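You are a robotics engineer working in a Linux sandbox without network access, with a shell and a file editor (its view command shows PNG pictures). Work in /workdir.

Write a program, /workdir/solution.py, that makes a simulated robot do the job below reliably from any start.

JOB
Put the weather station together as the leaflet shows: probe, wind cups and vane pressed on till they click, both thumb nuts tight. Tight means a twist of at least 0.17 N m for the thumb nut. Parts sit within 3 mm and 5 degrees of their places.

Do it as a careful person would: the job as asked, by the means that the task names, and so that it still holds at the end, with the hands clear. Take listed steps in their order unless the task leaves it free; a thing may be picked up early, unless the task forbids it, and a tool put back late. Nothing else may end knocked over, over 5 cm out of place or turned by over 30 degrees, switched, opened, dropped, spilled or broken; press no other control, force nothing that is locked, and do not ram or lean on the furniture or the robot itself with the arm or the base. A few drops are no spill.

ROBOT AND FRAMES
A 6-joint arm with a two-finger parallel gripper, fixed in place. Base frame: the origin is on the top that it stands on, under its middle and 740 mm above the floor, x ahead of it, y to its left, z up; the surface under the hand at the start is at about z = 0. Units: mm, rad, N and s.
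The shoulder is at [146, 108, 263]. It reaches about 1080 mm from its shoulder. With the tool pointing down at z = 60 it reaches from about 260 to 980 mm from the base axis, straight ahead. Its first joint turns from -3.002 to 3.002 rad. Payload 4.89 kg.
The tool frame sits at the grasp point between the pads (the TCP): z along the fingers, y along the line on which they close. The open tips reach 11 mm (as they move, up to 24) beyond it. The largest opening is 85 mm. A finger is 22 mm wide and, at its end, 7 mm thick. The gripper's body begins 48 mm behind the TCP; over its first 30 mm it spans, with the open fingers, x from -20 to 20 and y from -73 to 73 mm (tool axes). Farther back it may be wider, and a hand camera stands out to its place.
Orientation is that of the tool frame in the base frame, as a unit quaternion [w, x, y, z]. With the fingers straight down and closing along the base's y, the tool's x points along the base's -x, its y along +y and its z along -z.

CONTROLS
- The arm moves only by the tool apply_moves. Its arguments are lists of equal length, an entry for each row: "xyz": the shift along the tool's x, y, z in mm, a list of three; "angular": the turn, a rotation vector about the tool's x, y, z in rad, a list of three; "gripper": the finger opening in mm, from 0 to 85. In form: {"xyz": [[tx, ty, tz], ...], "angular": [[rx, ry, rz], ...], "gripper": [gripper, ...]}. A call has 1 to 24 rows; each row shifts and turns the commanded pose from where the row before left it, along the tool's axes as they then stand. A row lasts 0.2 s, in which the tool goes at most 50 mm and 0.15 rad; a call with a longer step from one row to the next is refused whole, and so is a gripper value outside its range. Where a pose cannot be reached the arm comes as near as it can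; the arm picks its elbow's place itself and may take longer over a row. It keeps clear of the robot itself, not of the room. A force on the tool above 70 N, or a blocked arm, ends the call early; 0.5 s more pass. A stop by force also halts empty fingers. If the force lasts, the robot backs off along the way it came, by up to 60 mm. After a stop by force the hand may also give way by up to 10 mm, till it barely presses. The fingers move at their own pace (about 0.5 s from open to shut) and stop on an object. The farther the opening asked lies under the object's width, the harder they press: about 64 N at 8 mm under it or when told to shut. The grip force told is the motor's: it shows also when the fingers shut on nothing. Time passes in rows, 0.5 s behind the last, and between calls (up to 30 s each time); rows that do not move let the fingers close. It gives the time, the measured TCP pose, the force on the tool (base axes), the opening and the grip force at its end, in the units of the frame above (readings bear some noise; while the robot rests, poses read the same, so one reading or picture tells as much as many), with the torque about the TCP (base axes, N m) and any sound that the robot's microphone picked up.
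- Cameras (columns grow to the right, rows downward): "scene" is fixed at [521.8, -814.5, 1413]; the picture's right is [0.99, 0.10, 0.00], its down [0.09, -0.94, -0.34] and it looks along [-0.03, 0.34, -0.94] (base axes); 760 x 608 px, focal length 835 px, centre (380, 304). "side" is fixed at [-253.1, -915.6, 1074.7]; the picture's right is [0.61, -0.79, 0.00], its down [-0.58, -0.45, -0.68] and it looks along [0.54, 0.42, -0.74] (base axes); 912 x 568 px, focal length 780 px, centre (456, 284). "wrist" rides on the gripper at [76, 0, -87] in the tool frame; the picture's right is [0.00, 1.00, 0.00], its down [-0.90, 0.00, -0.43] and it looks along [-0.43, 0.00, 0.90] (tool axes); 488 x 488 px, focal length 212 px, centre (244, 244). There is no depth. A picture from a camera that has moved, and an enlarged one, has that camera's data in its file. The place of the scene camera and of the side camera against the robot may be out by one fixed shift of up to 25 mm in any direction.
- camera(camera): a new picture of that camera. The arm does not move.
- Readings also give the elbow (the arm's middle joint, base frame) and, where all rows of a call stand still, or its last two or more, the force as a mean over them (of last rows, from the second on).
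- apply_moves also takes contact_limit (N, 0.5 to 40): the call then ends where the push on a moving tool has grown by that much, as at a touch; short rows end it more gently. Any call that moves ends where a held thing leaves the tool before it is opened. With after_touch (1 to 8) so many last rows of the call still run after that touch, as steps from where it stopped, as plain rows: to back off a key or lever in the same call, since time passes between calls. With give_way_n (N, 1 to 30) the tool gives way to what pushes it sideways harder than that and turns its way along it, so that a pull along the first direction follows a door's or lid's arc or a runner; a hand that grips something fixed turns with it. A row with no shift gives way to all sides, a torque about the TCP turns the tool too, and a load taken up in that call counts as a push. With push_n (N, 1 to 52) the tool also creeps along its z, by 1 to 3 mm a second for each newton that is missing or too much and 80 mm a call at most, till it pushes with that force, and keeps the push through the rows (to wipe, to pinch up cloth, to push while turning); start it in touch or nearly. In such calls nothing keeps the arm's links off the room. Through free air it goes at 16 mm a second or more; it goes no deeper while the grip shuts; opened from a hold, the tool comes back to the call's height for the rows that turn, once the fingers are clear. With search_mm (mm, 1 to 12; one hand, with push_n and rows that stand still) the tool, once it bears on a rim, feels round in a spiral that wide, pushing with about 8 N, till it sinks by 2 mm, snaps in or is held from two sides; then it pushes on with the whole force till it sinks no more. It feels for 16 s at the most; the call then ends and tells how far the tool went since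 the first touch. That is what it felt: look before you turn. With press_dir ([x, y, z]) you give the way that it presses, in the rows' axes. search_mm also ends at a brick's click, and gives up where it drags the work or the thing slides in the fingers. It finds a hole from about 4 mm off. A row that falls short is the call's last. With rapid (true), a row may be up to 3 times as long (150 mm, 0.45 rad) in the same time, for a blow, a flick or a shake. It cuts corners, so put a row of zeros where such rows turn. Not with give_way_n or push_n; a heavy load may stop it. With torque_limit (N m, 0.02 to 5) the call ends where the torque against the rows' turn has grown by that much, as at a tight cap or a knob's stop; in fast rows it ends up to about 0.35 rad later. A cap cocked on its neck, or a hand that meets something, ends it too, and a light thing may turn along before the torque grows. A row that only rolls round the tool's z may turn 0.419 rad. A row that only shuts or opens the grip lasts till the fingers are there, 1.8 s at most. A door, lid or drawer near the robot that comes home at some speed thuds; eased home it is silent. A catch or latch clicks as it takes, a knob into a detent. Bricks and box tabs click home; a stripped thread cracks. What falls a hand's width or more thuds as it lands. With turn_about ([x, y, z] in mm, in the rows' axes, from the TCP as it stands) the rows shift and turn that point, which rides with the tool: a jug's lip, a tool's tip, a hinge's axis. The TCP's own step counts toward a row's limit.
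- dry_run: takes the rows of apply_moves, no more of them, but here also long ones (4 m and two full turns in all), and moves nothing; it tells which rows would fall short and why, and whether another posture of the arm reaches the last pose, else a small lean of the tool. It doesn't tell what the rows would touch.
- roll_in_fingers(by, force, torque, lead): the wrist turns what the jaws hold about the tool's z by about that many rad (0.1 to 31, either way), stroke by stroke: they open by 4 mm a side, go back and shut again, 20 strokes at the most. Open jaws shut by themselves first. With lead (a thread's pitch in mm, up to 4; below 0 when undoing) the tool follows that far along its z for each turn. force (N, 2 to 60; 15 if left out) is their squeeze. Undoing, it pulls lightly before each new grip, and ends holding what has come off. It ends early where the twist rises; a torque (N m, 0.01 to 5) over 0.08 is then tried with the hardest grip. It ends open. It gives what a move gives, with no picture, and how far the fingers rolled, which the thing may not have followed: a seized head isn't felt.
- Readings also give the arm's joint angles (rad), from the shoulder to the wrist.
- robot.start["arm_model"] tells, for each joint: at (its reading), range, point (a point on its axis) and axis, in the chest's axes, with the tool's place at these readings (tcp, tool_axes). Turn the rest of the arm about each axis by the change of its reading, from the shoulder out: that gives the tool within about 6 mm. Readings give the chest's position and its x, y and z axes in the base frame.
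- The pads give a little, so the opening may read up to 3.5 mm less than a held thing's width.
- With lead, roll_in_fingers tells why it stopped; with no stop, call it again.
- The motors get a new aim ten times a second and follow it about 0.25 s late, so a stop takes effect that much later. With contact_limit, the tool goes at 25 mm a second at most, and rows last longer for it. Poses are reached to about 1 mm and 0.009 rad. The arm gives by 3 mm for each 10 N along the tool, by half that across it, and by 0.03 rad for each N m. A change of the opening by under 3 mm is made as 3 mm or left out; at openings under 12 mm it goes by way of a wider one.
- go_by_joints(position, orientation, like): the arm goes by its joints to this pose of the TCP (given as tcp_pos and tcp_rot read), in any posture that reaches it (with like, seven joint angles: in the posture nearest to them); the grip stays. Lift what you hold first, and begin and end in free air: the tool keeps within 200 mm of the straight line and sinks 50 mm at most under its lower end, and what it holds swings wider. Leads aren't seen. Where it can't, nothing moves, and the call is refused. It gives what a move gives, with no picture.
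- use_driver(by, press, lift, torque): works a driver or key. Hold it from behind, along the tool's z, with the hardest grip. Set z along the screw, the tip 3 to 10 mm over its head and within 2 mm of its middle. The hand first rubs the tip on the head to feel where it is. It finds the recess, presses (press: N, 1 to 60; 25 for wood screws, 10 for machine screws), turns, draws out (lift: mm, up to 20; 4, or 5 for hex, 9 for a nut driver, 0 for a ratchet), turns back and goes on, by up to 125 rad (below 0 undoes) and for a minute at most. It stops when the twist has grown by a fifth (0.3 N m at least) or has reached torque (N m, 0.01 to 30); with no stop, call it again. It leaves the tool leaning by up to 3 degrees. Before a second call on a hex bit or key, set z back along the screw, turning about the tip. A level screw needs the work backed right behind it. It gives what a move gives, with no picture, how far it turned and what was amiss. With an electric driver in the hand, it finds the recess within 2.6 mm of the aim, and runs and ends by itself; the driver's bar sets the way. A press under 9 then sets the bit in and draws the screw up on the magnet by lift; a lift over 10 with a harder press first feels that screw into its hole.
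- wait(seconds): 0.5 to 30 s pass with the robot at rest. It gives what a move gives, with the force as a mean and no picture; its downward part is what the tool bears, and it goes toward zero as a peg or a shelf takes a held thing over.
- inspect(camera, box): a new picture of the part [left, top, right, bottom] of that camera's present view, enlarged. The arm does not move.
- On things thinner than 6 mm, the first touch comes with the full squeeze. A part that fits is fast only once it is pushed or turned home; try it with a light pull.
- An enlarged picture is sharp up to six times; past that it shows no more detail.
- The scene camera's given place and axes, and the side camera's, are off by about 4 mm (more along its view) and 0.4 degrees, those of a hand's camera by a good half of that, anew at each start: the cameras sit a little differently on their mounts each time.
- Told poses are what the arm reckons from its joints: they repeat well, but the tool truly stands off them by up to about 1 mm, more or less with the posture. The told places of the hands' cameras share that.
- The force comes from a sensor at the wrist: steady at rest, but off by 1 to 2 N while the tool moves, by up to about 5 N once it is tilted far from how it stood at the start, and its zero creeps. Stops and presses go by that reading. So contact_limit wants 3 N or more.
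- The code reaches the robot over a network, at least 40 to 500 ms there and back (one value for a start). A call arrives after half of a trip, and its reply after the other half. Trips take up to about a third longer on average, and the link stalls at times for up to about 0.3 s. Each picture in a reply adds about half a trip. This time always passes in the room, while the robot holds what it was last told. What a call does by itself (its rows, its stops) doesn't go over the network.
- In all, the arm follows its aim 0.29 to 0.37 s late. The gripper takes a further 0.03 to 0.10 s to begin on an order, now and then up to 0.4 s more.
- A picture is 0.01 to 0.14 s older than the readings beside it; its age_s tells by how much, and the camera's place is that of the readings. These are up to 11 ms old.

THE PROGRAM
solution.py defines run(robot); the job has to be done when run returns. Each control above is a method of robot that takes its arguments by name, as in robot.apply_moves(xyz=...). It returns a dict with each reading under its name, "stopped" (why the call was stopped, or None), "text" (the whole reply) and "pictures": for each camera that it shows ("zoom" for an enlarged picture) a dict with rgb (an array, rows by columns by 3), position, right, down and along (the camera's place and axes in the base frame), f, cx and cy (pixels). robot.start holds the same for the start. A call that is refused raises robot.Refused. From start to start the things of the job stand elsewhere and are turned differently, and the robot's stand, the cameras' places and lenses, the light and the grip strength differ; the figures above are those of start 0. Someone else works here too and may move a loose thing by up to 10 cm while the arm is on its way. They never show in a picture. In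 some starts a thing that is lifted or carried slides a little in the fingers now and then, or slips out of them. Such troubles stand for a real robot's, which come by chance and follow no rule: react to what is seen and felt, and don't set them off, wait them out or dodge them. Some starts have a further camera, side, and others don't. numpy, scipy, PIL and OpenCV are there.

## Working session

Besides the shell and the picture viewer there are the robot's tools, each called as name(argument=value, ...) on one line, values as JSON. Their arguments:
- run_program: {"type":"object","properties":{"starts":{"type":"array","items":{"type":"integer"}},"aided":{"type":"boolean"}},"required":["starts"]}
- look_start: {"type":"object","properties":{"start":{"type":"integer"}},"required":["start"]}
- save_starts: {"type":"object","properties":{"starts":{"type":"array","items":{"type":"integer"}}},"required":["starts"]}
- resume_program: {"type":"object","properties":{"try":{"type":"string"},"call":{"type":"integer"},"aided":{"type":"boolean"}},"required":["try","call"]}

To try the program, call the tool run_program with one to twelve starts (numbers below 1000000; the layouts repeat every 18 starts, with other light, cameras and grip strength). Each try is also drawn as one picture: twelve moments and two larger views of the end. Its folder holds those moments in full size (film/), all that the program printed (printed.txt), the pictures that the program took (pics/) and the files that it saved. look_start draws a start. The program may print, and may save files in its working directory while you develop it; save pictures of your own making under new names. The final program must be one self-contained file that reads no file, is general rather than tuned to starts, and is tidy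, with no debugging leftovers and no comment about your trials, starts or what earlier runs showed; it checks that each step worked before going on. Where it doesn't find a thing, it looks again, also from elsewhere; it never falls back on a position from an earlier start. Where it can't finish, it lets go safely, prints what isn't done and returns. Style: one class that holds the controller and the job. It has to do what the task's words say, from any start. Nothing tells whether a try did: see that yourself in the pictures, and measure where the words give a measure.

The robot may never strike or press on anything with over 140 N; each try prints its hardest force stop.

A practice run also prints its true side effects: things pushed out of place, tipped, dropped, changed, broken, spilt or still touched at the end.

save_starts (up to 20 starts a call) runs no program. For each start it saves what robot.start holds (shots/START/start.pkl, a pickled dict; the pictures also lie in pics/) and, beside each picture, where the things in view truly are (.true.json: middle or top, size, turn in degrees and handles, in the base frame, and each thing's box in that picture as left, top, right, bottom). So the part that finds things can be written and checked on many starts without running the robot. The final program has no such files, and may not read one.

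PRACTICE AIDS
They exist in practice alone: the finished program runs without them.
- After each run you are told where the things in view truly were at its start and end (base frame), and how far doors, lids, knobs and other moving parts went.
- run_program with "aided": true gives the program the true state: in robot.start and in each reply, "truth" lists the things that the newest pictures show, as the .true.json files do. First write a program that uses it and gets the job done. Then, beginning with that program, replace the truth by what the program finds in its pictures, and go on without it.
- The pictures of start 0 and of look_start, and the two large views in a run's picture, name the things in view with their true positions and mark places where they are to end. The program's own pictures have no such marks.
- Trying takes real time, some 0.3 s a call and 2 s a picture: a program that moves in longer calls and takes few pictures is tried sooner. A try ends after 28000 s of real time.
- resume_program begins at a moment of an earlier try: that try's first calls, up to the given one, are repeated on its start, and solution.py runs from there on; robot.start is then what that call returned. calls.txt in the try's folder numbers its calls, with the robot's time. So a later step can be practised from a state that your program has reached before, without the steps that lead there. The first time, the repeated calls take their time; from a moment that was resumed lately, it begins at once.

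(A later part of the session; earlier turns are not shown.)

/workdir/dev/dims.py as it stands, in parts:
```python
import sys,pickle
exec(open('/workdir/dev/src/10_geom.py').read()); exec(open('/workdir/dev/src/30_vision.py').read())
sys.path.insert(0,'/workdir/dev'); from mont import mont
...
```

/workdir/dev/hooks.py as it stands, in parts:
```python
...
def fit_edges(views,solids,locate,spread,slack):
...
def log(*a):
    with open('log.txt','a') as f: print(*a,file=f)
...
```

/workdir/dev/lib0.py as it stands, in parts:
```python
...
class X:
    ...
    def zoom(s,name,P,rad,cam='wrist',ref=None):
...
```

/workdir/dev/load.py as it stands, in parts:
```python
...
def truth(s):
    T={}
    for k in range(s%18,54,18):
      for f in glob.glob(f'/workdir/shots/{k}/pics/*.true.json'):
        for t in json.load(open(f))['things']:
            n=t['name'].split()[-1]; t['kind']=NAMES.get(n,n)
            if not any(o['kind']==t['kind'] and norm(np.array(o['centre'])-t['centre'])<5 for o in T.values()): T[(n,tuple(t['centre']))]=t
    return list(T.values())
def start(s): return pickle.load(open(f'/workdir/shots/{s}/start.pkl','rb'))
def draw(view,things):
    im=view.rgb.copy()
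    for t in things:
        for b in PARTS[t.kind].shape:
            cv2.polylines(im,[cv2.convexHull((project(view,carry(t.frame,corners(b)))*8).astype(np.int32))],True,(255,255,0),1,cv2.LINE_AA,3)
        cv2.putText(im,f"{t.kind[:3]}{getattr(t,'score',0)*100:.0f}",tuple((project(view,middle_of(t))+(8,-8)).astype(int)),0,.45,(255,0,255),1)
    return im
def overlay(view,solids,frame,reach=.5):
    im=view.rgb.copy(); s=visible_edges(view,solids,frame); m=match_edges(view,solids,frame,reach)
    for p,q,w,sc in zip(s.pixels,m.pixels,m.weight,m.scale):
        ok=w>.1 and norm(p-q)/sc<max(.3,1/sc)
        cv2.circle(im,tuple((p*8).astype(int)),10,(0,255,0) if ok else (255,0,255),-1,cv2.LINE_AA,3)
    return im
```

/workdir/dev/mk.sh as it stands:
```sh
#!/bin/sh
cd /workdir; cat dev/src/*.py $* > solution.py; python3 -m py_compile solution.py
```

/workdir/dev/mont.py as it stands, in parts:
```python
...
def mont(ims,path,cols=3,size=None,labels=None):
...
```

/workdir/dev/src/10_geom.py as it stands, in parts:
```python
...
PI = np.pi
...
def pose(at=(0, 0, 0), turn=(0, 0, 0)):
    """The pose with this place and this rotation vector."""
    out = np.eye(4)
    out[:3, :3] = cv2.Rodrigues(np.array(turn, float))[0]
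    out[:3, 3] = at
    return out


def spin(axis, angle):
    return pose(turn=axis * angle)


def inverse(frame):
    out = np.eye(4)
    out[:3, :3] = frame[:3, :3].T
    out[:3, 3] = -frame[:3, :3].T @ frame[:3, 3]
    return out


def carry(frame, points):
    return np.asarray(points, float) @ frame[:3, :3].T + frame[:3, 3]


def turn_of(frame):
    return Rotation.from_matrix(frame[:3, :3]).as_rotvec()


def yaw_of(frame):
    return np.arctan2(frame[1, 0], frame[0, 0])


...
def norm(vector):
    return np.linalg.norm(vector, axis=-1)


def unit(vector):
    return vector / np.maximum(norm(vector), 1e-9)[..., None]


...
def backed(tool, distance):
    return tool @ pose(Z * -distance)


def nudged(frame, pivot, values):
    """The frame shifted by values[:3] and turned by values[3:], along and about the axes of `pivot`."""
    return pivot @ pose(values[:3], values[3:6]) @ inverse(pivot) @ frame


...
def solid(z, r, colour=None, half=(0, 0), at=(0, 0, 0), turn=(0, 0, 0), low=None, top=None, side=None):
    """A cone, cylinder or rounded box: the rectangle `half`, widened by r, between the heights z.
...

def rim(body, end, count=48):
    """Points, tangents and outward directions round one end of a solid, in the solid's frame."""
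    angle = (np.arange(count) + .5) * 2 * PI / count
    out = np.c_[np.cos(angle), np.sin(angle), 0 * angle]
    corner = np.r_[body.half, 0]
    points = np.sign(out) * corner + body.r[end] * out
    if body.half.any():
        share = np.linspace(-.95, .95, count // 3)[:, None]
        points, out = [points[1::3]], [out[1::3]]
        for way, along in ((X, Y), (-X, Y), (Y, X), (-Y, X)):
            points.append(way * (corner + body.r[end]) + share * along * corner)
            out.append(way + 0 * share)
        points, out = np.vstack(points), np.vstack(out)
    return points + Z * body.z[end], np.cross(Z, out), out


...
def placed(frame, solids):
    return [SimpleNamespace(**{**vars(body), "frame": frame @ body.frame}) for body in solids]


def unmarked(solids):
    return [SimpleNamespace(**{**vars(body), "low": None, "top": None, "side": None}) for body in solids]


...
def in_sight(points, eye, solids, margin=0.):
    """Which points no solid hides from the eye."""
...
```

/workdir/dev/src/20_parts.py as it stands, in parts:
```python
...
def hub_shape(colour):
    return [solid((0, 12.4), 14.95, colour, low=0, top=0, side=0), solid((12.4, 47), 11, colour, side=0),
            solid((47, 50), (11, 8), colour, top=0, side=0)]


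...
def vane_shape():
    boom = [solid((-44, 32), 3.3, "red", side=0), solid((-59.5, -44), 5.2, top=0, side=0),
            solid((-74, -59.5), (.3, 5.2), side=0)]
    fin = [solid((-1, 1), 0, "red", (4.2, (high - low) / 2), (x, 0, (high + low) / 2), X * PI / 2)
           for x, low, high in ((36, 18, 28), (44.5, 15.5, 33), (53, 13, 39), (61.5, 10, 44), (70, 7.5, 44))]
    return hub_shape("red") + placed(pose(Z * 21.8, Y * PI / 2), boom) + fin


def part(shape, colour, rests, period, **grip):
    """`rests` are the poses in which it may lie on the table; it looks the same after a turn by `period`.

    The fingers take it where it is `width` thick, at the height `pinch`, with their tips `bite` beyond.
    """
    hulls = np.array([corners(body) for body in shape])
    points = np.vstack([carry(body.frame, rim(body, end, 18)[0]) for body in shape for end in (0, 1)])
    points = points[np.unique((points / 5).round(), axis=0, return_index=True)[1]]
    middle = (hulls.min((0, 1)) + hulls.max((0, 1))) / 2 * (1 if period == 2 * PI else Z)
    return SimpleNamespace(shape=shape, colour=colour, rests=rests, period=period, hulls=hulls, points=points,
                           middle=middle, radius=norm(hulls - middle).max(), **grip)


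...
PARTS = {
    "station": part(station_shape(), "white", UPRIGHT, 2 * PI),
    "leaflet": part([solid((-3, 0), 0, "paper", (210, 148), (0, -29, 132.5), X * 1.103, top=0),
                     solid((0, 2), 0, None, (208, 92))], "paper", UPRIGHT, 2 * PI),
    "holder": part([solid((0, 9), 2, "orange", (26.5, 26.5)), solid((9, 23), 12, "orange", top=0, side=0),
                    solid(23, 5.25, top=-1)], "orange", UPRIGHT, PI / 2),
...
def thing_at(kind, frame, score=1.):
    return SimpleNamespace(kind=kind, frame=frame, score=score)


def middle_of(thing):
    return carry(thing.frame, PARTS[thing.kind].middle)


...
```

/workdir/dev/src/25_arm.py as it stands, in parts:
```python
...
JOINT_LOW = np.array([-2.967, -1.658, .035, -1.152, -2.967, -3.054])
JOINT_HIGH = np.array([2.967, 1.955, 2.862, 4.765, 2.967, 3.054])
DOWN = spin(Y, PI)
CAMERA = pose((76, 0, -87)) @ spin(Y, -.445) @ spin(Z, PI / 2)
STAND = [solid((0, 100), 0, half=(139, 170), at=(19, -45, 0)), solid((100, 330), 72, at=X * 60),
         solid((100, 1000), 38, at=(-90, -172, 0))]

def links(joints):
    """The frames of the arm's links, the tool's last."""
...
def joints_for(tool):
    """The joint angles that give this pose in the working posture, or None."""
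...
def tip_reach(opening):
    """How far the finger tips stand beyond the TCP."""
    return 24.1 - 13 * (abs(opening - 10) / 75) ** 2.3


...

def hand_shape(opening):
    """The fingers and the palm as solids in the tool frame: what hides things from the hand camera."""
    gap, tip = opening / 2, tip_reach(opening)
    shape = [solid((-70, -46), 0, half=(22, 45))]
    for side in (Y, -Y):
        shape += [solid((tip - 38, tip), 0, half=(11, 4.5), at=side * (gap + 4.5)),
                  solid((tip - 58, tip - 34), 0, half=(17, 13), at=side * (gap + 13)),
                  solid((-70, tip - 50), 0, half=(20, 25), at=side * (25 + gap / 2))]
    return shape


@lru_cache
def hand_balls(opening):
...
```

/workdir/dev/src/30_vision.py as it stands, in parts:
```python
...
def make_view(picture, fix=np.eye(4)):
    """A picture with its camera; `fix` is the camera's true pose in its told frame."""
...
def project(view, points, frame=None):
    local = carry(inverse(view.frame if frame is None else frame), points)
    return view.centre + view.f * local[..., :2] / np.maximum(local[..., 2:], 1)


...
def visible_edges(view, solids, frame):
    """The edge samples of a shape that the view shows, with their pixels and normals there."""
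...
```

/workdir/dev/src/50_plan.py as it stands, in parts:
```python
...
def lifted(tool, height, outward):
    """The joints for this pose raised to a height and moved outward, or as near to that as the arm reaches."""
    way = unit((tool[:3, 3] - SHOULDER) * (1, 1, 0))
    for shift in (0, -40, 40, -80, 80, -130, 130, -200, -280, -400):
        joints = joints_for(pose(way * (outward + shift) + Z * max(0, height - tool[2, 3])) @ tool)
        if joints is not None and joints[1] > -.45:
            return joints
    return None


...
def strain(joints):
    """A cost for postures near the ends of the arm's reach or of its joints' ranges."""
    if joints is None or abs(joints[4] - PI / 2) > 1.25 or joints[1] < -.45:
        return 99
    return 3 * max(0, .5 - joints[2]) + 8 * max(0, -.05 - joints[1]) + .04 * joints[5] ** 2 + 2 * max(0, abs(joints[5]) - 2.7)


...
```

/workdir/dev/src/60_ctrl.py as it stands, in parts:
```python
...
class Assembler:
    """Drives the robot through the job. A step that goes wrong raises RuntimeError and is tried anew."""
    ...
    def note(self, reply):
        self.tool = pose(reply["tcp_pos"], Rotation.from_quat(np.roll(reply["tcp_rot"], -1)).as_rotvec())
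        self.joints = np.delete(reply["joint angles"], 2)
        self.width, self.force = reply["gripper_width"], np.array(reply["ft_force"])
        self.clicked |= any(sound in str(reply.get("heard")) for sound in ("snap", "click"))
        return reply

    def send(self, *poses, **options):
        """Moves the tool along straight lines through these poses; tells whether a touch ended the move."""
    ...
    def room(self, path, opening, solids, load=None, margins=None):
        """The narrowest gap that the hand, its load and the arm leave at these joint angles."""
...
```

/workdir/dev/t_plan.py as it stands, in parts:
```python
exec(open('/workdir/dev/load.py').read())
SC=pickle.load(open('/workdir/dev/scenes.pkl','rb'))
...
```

```bash
cd /workdir; cat runs/022_start56/log.txt | cut -c1-500
```

```text
[-1.11   0.108  2.791  2.927  1.674  1.323] [[ 7.600e-01  6.500e-01 -8.000e-02  2.678e+02]
 [ 6.500e-01 -7.600e-01 -7.000e-02 -1.730e+02]
 [-1.100e-01  0.000e+00 -9.900e-01  6.730e+01]
 [ 0.000e+00  0.000e+00  0.000e+00  1.000e+00]]
would fall short: row 1, 2, 3 (row 1: the arm would meet the robot's body; short by 13.0 mm and 0.0 rad; no clear posture reaches the last pose from here; it does with the tool turned by [0.192, 0.175, -0.035] rad about the base axes)
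[-1.11   0.12   2.791  2.939  1.674  1.323] [ 267.6 -173.1   65.7] [-1.112  0.119  2.792  2.94   1.672  1.321]
t: 311.5
tcp_pos: [267.7, -173.1, 65.8]
tcp_rot: [0.02, 0.937, 0.346, -0.049]
ft_force: [-0.5, 0.4, -0.2]
torque: [-0.07, -0.07, 0.02]
gripper_width: 72.5
gripper_force: 0.1
joint angles: [-1.11, 0.12, 0.0, 2.791, 2.941, 1.674, 1.323]
elbow: [88.9, -42.0, 684.9]
out of reach, approached as far as the arm can: row 1 (row 1: the arm would meet the robot's body; short by 18.0 mm and 0.0 rad)
joints allow a turn about the tool's z of: [1.571, -4.363]
chest position: [0.0, -0.1, 263.0]
chest axes: [[1.0, 0.0, 0.0], [0.0, 1.0, 0.0], [0.0, 0.0, 1.0]]
t: 312.4
tcp_pos: [267.7, -173.1, 65.8]
tcp_rot: [0.02, 0.937, 0.346, -0.049]
ft_force: [-0.1, 0.3, -0.2]
mean force: [-0.16, 0.35, -0.12]
torque: [-0.06, 0.0, 0.02]
gripper_width: 72.5
gripper_force: 0.1
joint angles: [-1.11, 0.12, 0.0, 2.791, 2.941, 1.674, 1.323]
elbow: [88.9, -42.0, 684.9]
joints allow a turn about the tool's z of: [1.571, -4.363]
chest position: [0.0, -0.1, 263.0]
chest axes: [[1.0, 0.0, 0.0], [0.0, 1.0, 0.0], [0.0, 0.0, 1.0]]
```

```bash
cd /workdir
cat > dev/e7.py <<'EOF'


def run(robot):
    A=Assembler.__new__(Assembler); A.robot=robot; A.clicked=False; A.opening=72
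    A.note(robot.wait(seconds=.5)); A.send(pose((120,-60,200))@A.tool)
    rng=np.random.default_rng(0); out=[]; t0=time.time()
    while len(out)<420 and time.time()-t0<500:
        b=rng.uniform(-1.7,1.2); r=rng.uniform(170,400); z=rng.choice([25,25,70,150,250])
        tool=pose((60+r*np.cos(b),r*np.sin(b),z))@spin(Z,rng.uniform(-PI,PI))@spin(Y,rng.choice([0,rng.uniform(0,.95),rng.uniform(0,.5)]))@spin(Z,rng.uniform(-PI,PI))@DOWN
        j=joints_for(tool)
        if j is None or strain(j)>50: continue
        gap=A.room([j],72,STAND)
        if gap<0: continue
        js=[lifted(A.tool,330,100),lifted(tool,330,100),joints_for(backed(tool,45)),j]
        if any(k is None for k in js): continue
        path=[A.tool]+[links(k)[-1] for a,c,n in zip([A.joints]+js,js,(2,10,6,2)) for k in np.linspace(a,c,n+1)[1:]]
        rows=[inverse(a)@c for a,c in zip(path,path[1:])]
        try: t=robot.dry_run(xyz=[x[:3,3].tolist() for x in rows],angular=[turn_of(x).tolist() for x in rows],gripper=[72]*len(rows))['text']
        except Exception as e: t='REFUSED '+str(e)
        out.append((tool,j,gap,t))
    pickle.dump(out,open('dry.pkl','wb')); log(len(out),time.time()-t0)
EOF
dev/mk.sh dev/hooks.py dev/e7.py; grep find_leaflet runs/021_start*/log.txt | cut -c1-150
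```

```text
runs/021_start55/log.txt:  fit0 find_leaflet 0.52 [ 1.67 17.56 -0.34] [0.001 0.    0.066] 
runs/021_start55/log.txt:  fit7 find_leaflet 0.83 [ 1.74  7.2  -2.06] [0.    0.002 0.092] 
runs/021_start56/log.txt:  fit0 find_leaflet 0.60 [-3.66  7.65 -2.98] [-0.     0.     0.113] 
runs/021_start56/log.txt:  fit7 find_leaflet 0.68 [-1.07  9.93 -3.68] [0.001 0.002 0.113] 
runs/021_start57/log.txt:  fit0 find_leaflet 0.46 [1.12 4.48 1.55] [-0.001  0.001  0.006] 
runs/021_start57/log.txt:  fit7 find_leaflet 0.68 [-0.56 -1.16 -4.19] [-0.    -0.     0.021] 
runs/021_start62/log.txt:  fit0 find_leaflet 0.57 [-3.56  6.43  1.93] [-0.001  0.003 -0.008] 
runs/021_start62/log.txt:  fit7 find_leaflet 0.59 [-3.63  4.76  2.57] [-0.002  0.002 -0.008] 
```

resume_program(try="021_start56", call=191)

```text
start 56: the program ran to its end; ended at 344 s after 422 calls; force stops 0; side effects: none; picture: runs/023_start56/film.png
truly, at the start (base frame, mm): weather station base middle [600.0, 122.0, 66.0], turned -136.0 degrees; louver plate middle [233.0, -118.0, 8.0], turned -47.0 degrees; louver plate middle [465.0, -98.0, 8.0], turned -110.0 degrees; louver plate middle [436.0, -232.0, 8.0], turned 8.0 degrees; solar lid middle [213.0, -297.0, 9.0], turned 15.0 degrees; rain funnel middle [571.0, 272.0, 30.0], turned -2.0 degrees; temperature probe middle [560.0, -70.0, 8.0], turned -99.0 degrees; thumb nut middle [438.0, 89.0, 7.0], turned -120.0 degrees; thumb nut middle [688.0, 37.0, 7.0], turned 0.0 degrees; wind cup wheel middle [871.0, 290.0, 25.0], turned -53.0 degrees; wind vane middle [796.0, 480.0, 14.0], turned 171.0 degrees; probe holder middle [361.0, -7.0, 12.0], turned 45.0 degrees
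truly, at the end (base frame, mm): weather station base middle [600.0, 122.0, 66.0], turned -136.0 degrees; louver plate middle [262.0, -178.0, 8.0], turned -49.0 degrees; louver plate middle [631.0, 152.0, 80.0], turned -136.0 degrees; louver plate middle [631.0, 152.0, 64.0], turned 44.0 degrees; solar lid middle [213.0, -297.0, 9.0], turned 15.0 degrees; rain funnel middle [571.0, 272.0, 30.0], turned -2.0 degrees; temperature probe middle [631.0, 151.0, 80.0], turned -136.0 degrees; thumb nut middle [438.0, 89.0, 7.0], turned -120.0 degrees; thumb nut middle [688.0, 37.0, 7.0], turned 0.0 degrees; wind cup wheel middle [871.0, 290.0, 25.0], turned -53.0 degrees; wind vane middle [796.0, 480.0, 14.0], turned 171.0 degrees; probe holder middle [361.0, -7.0, 12.0], turned 45.0 degrees
```

```bash
cd /workdir; cat runs/023_start56/log.txt; python3 - <<'EOF'
exec(open('/workdir/dev/load.py').read())
import re
D=pickle.load(open('runs/023_start56/dry.pkl','rb'))
from collections import Counter
print(Counter(re.sub(r'[-\d\.]+,? ?','',t)[:110] for _,_,_,t in D).most_common(8))
bad=[(j,g,t) for _,j,g,t in D if re.search(r'\b20\b',t.split('(')[0])]
ok=[(j,g,t) for _,j,g,t in D if not re.search(r'\b20\b',t.split('(')[0])]
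print(len(bad),len(ok),'max ok elbow',sorted(round(j[2],3) for j,_,_ in ok)[-8:])
for j,g,t in sorted(bad,key=lambda b:b[0][2])[:45]: print(j.round(2),round(g),t[17:130])
EOF
```

```text
420 66.6992461681366
[('every row is in reach', 397), ("would fall short: row (row : the arm would meet the robot's body; short by mm and rad; no clear posture reache", 18), ("would fall short: row (row : the arm would meet the robot's body; short by mm and rad; another posture of the ", 5)]
19 401 max ok elbow [np.float64(2.775), np.float64(2.776), np.float64(2.776), np.float64(2.779), np.float64(2.779), np.float64(2.785), np.float64(2.786), np.float64(2.791)]
[-1.88 -0.16  2.24  2.08  1.57  1.74] 11  row 18, 19, 20 (row 18: the arm would meet the robot's body; short by 19.0 mm and 0.0 rad; no clear posture reac
[ 0.19 -0.45  2.39  1.32  1.49  1.69] 12  row 20 (row 20: the arm would meet the robot's body; short by 7.0 mm and 0.0 rad; no clear posture reaches the l
[-1.9   0.43  2.48  2.92  1.57  0.29] 0  row 18, 19, 20 (row 18: the arm would meet the robot's body; short by 17.0 mm and 0.0 rad; no clear posture reac
[ 0.76  0.99  2.64  4.3   2.3  -2.45] 2  row 19, 20 (row 19: the arm would meet the robot's body; short by 4.0 mm and 0.0 rad; no clear posture reaches t
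[-1.58  0.91  2.65  4.11  1.94 -2.36] 7  row 20 (row 20: the arm would meet the robot's body; short by 10.0 mm and 0.0 rad; no clear posture reaches the 
[-1.91  0.37  2.77  3.14  1.57  0.85] 2  row 16, 20 (row 16: the arm would meet the robot's body; short by 22.0 mm and 0.0 rad; no clear posture reaches 
[-0.67  0.46  2.78  3.62  1.8  -1.51] 12  row 18, 19, 20 (row 18: the arm would meet the robot's body; short by 7.0 mm and 0.0 rad; another posture of the
[-1.14  0.44  2.79  3.33  1.59 -1.48] 12  row 19, 20 (row 19: the arm would meet the robot's body; short by 14.0 mm and 0.0 rad; no clear posture reaches 
[-0.35  0.44  2.79  3.3   1.48 -2.41] 11  row 19, 20 (row 19: the arm would meet the robot's body; short by 21.0 mm and 0.0 rad; no clear posture reaches 
[-0.72  0.48  2.79  3.4   1.51 -1.25] 11  row 18, 19, 20 (row 18: the arm would meet the robot's body; short by 5.0 mm and 0.0 rad; no clear posture reach
[-1.08 -0.22  2.79  2.87  1.35 -0.16] 1  row 20 (row 20: the arm would meet the robot's body; short by 14.0 mm and 0.0 rad; no clear posture reaches the 
[-1.28  0.14  2.79  3.03  1.64  0.42] 11  row 20 (row 20: the arm would meet the robot's body; short by 6.0 mm and 0.0 rad; no clear posture reaches the l
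[-2.09  0.05  2.8   2.85  1.57 -0.19] 5  row 12, 13, 14, 15, 16, 17, 18, 19, 20 (row 12: the arm would meet the robot's body; short by 32.0 mm and 0.052 
[-1.19  0.29  2.8   2.94  1.49 -0.64] 9  row 20 (row 20: the arm would meet the robot's body; short by 8.0 mm and 0.0 rad; no clear posture reaches the l
[-0.5   0.05  2.8   2.85  1.57  0.29] 7  row 20 (row 20: the arm would meet the robot's body; short by 7.0 mm and 0.0 rad; no clear posture reaches the l
[-0.22  0.05  2.8   2.85  1.57  1.34] 6  row 20 (row 20: the arm would meet the robot's body; short by 10.0 mm and 0.0 rad; no clear posture reaches the 
[-1.8   0.02  2.8   2.75  1.43  1.99] 5  row 20 (row 20: the arm would meet the robot's body; short by 22.0 mm and 0.0 rad; no clear posture reaches the 
[-0.21  0.31  2.81  2.98  1.74  0.49] 7  row 20 (row 20: the arm would meet the robot's body; short by 12.0 mm and 0.0 rad; no clear posture reaches the 
[-0.53  0.37  2.81  3.18  1.57 -2.24] 12  row 19, 20 (row 19: the arm would meet the robot's body; short by 14.0 mm and 0.0 rad; no clear posture reaches 
```

```bash
cd /workdir; python3 - <<'EOF'
exec(open('/workdir/dev/load.py').read())
print([t for t in truth(8) if t['kind']=='leaflet'], PARTS['leaflet'].middle)
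T={55:(516,-421,-177),57:(282,339,42),62:(303,371,52)}
ims=[]
for s in (55,57,62):
    S=pickle.load(open(f'runs/021_start{s}/state_s0.pkl','rb')); L=S['leaflet']; x,y,a=T[s]
    F=pose((x,y,0),Z*np.radians(a)); print(s,(inverse(F)@L.frame)[:3,3].round(1),np.degrees(yaw_of(inverse(F)@L.frame)).round(1),'cam fix',S['fixes']['scene'][:3,3].round(1))
    im=draw(S['overview'],[L]); p=project(S['overview'],middle_of(L)).astype(int)
    ims.append(cv2.resize(im[max(0,p[1]-150):p[1]+150,max(0,p[0]-200):p[0]+200],None,fx=2,fy=2,interpolation=cv2.INTER_CUBIC))
for k in (0,8,4):
    P=start(k)['pictures']
    if 'side' in P:
        v=make_view(P['side']); t=[t for t in truth(k) if t['kind']=='leaflet']
        if t: L=thing_at('leaflet',pose((*t[0]['centre'][:2],0),Z*np.radians(t[0]['yaw']))); im=draw(v,[L]); p=project(v,middle_of(L)).astype(int); ims.append(cv2.resize(im[max(0,p[1]-130):p[1]+130,max(0,p[0]-170):p[0]+170],None,fx=2,fy=2,interpolation=cv2.INTER_CUBIC))
mont(ims,'dev/view/a.png',3,640)
EOF
```

```text
[{'name': 'weather station leaflet', 'centre': [303.0, 371.0, 133.0], 'size': [420.0, 193.0, 265.0], 'yaw': 52.0, 'tilt': 0, 'foot_top_z': [0.0, 265.0], 'box': [0, 0, 450, 330], 'kind': 'leaflet'}] [  0.          -1.8681142  131.82361931]
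55 [-3.   1.1 -2.1] 0.5 cam fix [  5.7 -15.4  11.3]
57 [-3.5  3.9 -4.2] 0.8 cam fix [26.1  5.4 12.4]
62 [-2.3 17.1  2.6] 0.6 cam fix [  0.8 -11.5   3.8]
```

View /workdir/dev/view/a.png

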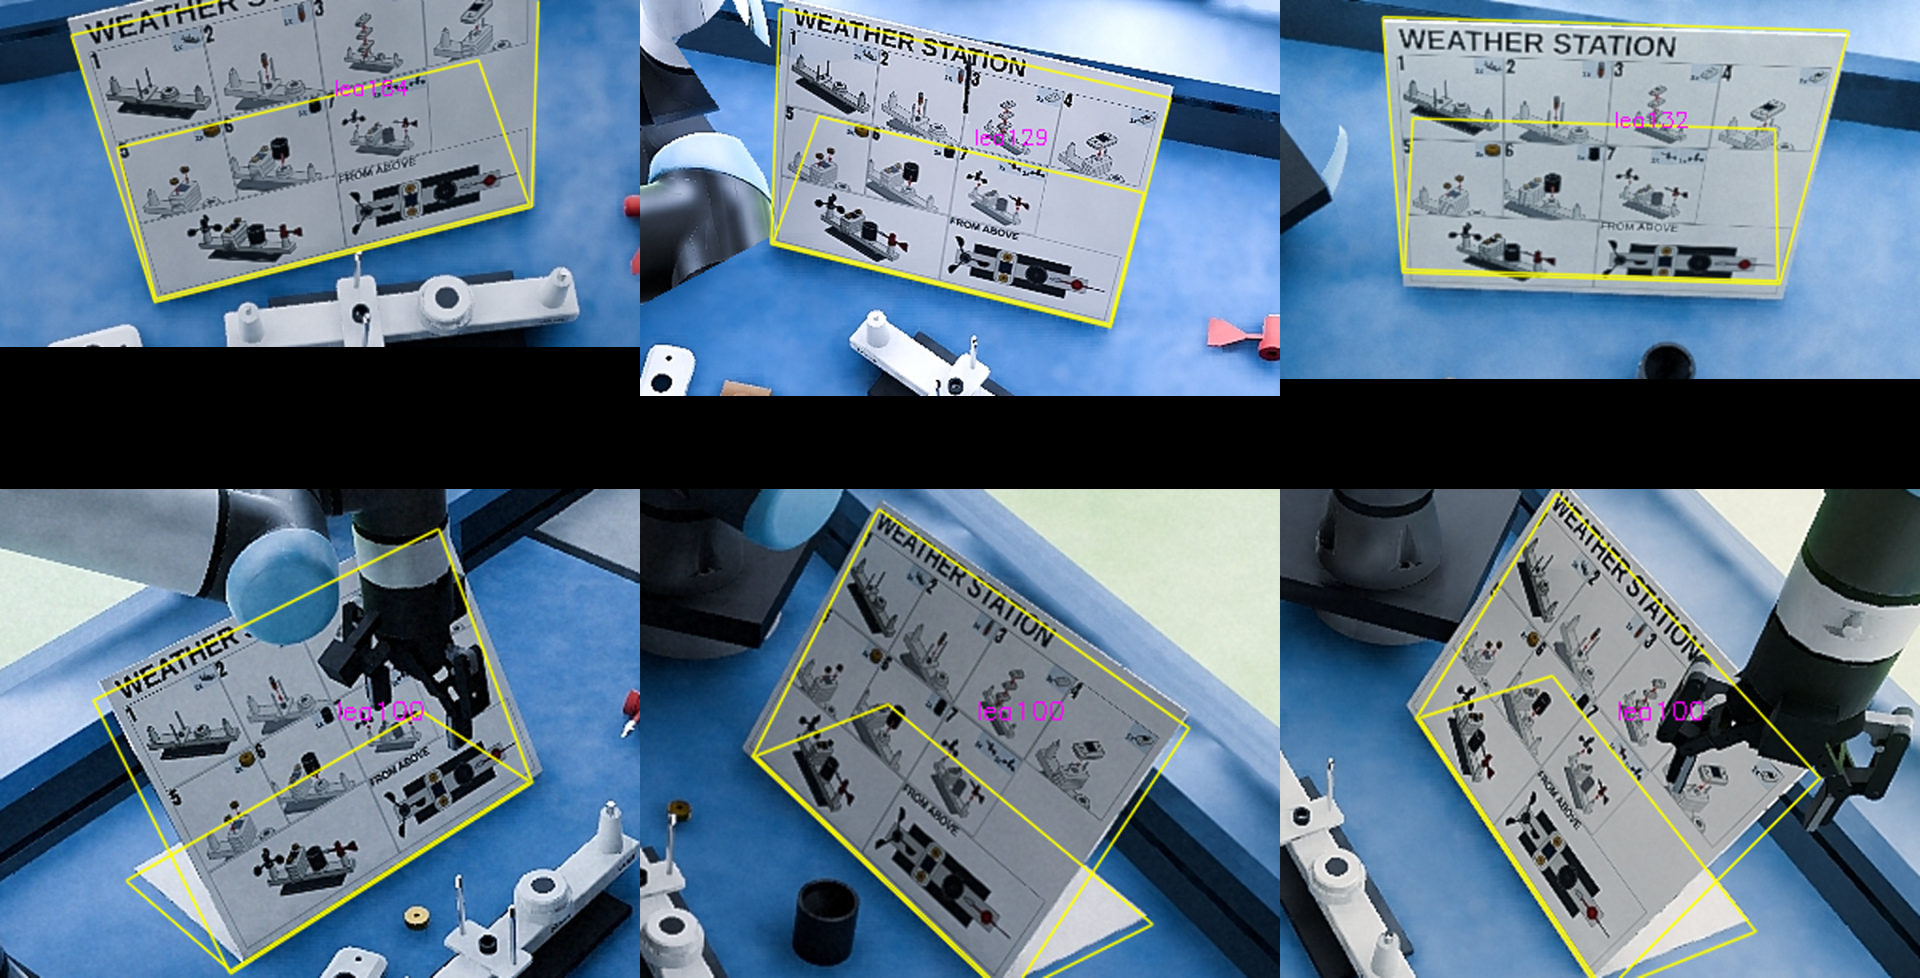

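```bash
cd /workdir; cat > dev/t_leaf.py <<'EOF'
exec(open('/workdir/dev/load.py').read())
from PIL import Image
def load_view(f,fix):
    d=json.load(open(f)); d['rgb']=np.array(Image.open(f[:-5]+'.png')); return make_view(d,fix)
if __name__=='__main__':
  T={55:(516,-421,-177),57:(282,339,42),62:(303,371,52)}
  ims=[]
  for s in (55,57,62):
    S=pickle.load(open(f'runs/021_start{s}/state_s0.pkl','rb')); x,y,a=T[s]; F=pose((x,y,0),Z*np.radians(a))
    views=[S['overview']]
    for f in sorted(glob.glob(f'runs/021_start{s}/pics/*wrist.json'))[1:12]:
        v=load_view(f,S['fixes']['wrist']); v.hiders=placed(v.told@inverse(S['mount']),hand_shape(85))
        if len(visible_edges(v,PARTS['leaflet'].shape,F).points)>14: views.append(v)
    def loc(v,seen):
        M=np.eye(4); M[1,2]=.06+v[3]; M[2,2]=1+v[4]; M[0,0]=1+v[5]
        return F@pose((v[0],v[1],0),Z*v[2])@M,seen.frame
    v,sh=fit_edges(views,PARTS['leaflet'].shape[:1],loc,(5,5,.02,.05,.02,.01),10); print(s,len(views),v.round(3),sh)
    ims.append(overlay(views[0],PARTS['leaflet'].shape[:1],loc(v,views[0])[0])); ims.append(overlay(views[-1],PARTS['leaflet'].shape[:1],loc(v,views[0])[0]))
  # fin outline
  S=pickle.load(open(f'runs/021_start62/state_s0.pkl','rb'))
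  mont(ims,'dev/view/a.png',3,500)
EOF
python3 dev/t_leaf.py; grep -c . runs/021_start62/log.txt; ls runs/021_start62/pics/*zoom.png | wc -l; python3 - <<'EOF'
exec(open('/workdir/dev/t_leaf.py').read().split("if __name__")[0])
S=pickle.load(open('runs/020_start0/state_hover9.pkl','rb'))
fs=sorted(glob.glob('runs/020_start0/pics/*zoom.json'))
v=load_view(fs[-1],S['fixes']['wrist']); tool=v.told@inverse(S['mount']); F=tool@S['held'].frame
v.hiders=placed(tool,hand_shape(22))
val,sh=fit_edges([v],PARTS['vane'].shape,lambda p,seen:(nudged(F,F,p),seen.frame),(1,1,1,.02,.02,.02),2); F=nudged(F,F,val); print(sh)
xs,zs=np.meshgrid(np.arange(20,84,.1),np.arange(54,-2,-.1))
px=project(v,carry(F,np.stack([xs,0*xs,zs],-1))).astype(np.float32)
im=cv2.remap(v.rgb,px,None,cv2.INTER_LINEAR)
r=im.astype(int); m=((r[...,0]-r[...,1])>45).astype(np.uint8)
c=max(cv2.findContours(m,0,1)[0],key=len); print([(round(xs[b,a],1),round(zs[b,a],1)) for a,b in cv2.approxPolyDP(c,6,True)[:,0]])
cv2.imwrite('dev/view/b.png',im[...,::-1])
EOF
```

```text
55 11 [-1.44  -0.028  0.011 -0.003 -0.003  0.007] 0.3891891891891892
57 3 [-1.744 -0.17  -0.011 -0.054  0.076 -0.009] 0.631578947368421
62 4 [3.630e-01 2.299e+00 1.000e-02 4.000e-03 2.000e-03 6.000e-03] 0.8251748251748252
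345
117
0.7722772277227723
[(np.float64(77.1), np.float64(44.3)), (np.float64(75.9), np.float64(45.1)), (np.float64(60.1), np.float64(44.7)), (np.float64(30.3), np.float64(25.7)), (np.float64(20.0), np.float64(25.5)), (np.float64(20.0), np.float64(18.9)), (np.float64(31.8), np.float64(18.9)), (np.float64(62.2), np.float64(6.2)), (np.float64(76.4), np.float64(6.3)), (np.float64(77.2), np.float64(12.2))]
```

View /workdir/dev/view/b.png

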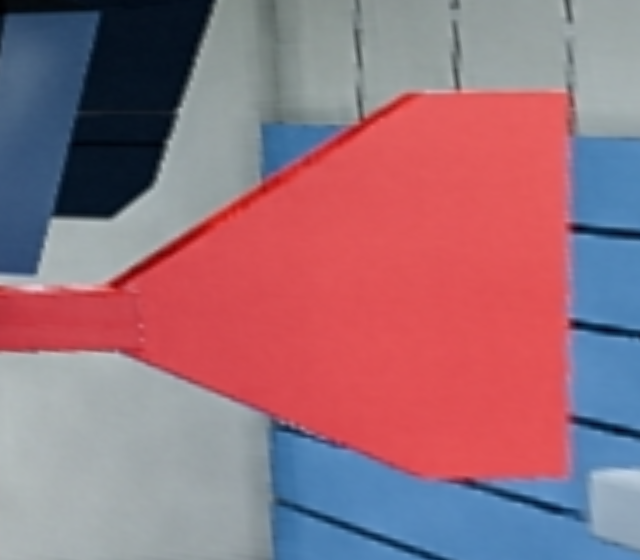

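```bash
cd /workdir; python3 - <<'EOF'
def sub(p,*pairs):
    s=open(p).read()
    for a,b in pairs:
        assert a in s,(p,a[:60])
        s=s.replace(a,b)
    open(p,'w').write(s)
open('dev/sub.py','w').write('''def sub(p,*pairs):
    p='/workdir/dev/src/'+p; s=open(p).read()
    for a,b in pairs:
        assert a in s,(p,a[:70])
        s=s.replace(a,b)
    open(p,'w').write(s)
def cut(p,a,b,new):
    p='/workdir/dev/src/'+p; s=open(p).read(); i=s.index(a); j=s.index(b,i) if b else len(s)
    open(p,'w').write(s[:i]+new+s[j:])
''')
exec(open('dev/sub.py').read())
sub('10_geom.py',('''def rim(body''','''def bar(start, end, r, **looks):
    """A solid that runs from one point to another."""
    way = np.subtract(end, start, dtype=float)
    turn = unit(np.cross(Z, way)) * np.arccos(way[2] / norm(way))
    return solid((0, norm(way)), r, at=start, turn=turn, **looks)


def rim(body'''),('''def unmarked(solids):
    return [SimpleNamespace(**{**vars(body), "low": None, "top": None, "side": None}) for body in solids]
''','''def swollen(solids, margin):
    return [SimpleNamespace(**{**vars(body), "z": body.z + (-margin, margin), "r": body.r + margin}) for body in solids]
'''))
cut('20_parts.py','    fin = [solid(','\n\ndef part(','''    fin = [solid((-1, 1), 0, "red", (4.3, (high - low) / 2), (x, 0, (high + low) / 2), X * PI / 2)
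           for x, low, high in ((36.5, 17.6, 27.4), (45, 14, 33), (53.5, 10.5, 38.5), (62, 7.5, 43.5), (70.8, 7.5, 43.5))]
    rim_line = [(x, 0, z) for x, z in ((33, 19.5), (62, 7.4), (75.3, 7.4), (75.3, 43.6), (62, 43.6), (33, 24.8))]
    fin += [bar(start, end, 1, colour="red", side=0) for start, end in zip(rim_line, rim_line[1:])]
    return hub_shape("red") + placed(pose(Z * 21.8, Y * PI / 2), boom) + fin
''')
sub('20_parts.py',('(210, 148), (0, -29, 132.5), X * 1.103, top=0)','(211, 152), (0, -20, 132), X * 1.05, top=0)'))
sub('25_arm.py',('2.862, 4.765','2.81, 4.765'),
('''STAND = [solid((0, 100), 0, half=(139, 170), at=(19, -45, 0)), solid((100, 330), 72, at=X * 60),
         solid((100, 1000), 38, at=(-90, -172, 0))]''','''STAND = [solid((0, 108), 8, half=(139, 170), at=(19, -45, 0)), solid((100, 330), 80, at=X * 60),
         solid((100, 1000), 50, at=(-90, -172, 0))]'''))
cut('25_arm.py','def hand_shape','@lru_cache','''def linkage(opening):
    """The half gap and the tips' height, and where a finger's knuckle and crank joints stand, in the tool frame."""
    gap, tip = opening / 2, tip_reach(opening)
    return gap, tip, np.array([0, gap + 25.7, tip - 51]), np.array([0, 56 + gap / 7, -64 - gap / 1.85])


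def hand_shape(opening):
    """The fingers and the palm as solids in the tool frame: what hides things from the hand camera."""
    gap, tip, knuckle, crank = linkage(opening)
    half = [solid((tip - 38, tip), 0, half=(11, 3.8), at=Y * (gap + 3.8)),
            solid((tip - 40, tip - 9), 0, half=(7.5, 3), at=Y * (gap + 10)),
            bar((0, gap + 8, tip - 38), (0, 15, -85), 0, half=(19.5, 8)),
            bar((0, gap + 10, tip - 34), knuckle, 0, half=(14, 8)), bar(knuckle - (0, 3, -7), crank, 0, half=(14, 8))]
    return half + placed(spin(Z, PI), half) + [solid((-100, -62), 0, half=(30, 40))]


''')
sub('25_arm.py',('''    gap, tip = opening / 2, tip_reach(opening)
    knuckle, crank = np.array([0, gap + 25.7, tip - 51]), np.array([0, 56 + gap / 7, -64 - gap / 1.85])
    half = [balls''','''    gap, tip, knuckle, crank = linkage(opening)
    half = [balls'''))
sub('50_plan.py',('joints[1] > -.45','joints[1] > -.38'),('joints[1] < -.45','joints[1] < -.38'))
EOF
python3 - <<'EOF'
exec(open('/workdir/dev/t_leaf.py').read().split("if __name__")[0])
S=pickle.load(open('runs/020_start0/state_hover9.pkl','rb'))
ims=[]
for f,w in (('runs/018_start0/pics/*wrist.json',[85,14.8,14.8,25,0,85,54,64]),('runs/020_start0/pics/*wrist.json',[85,59.6,59.6,68,85,21.1])):
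  for g,wd in zip(sorted(glob.glob(f)),w):
    if wd in(85,14.8,59.6,0,21.1) and wd not in [x[1] for x in ims]:
        v=load_view(g,S['fixes']['wrist']); tool=v.told@inverse(S['mount']); im=(255*(v.rgb/255.)**.5).astype(np.uint8)
        ys,xs=np.mgrid[200:488:3,0:488:3]; ray=unit(np.c_[(xs.ravel()-v.centre[0])/v.f,(ys.ravel()-v.centre[1])/v.f,np.ones(xs.size)])
        P=carry(v.frame,ray*165); seen=in_sight(P,v.frame[:3,3],placed(tool,hand_shape(wd)),1.)
        im[ys.ravel()[~seen],xs.ravel()[~seen]]=(255,255,0); ims.append((im,wd))
mont([i for i,_ in ims],'dev/view/a.png',3,600)
EOF
```

```text
(no output)
```

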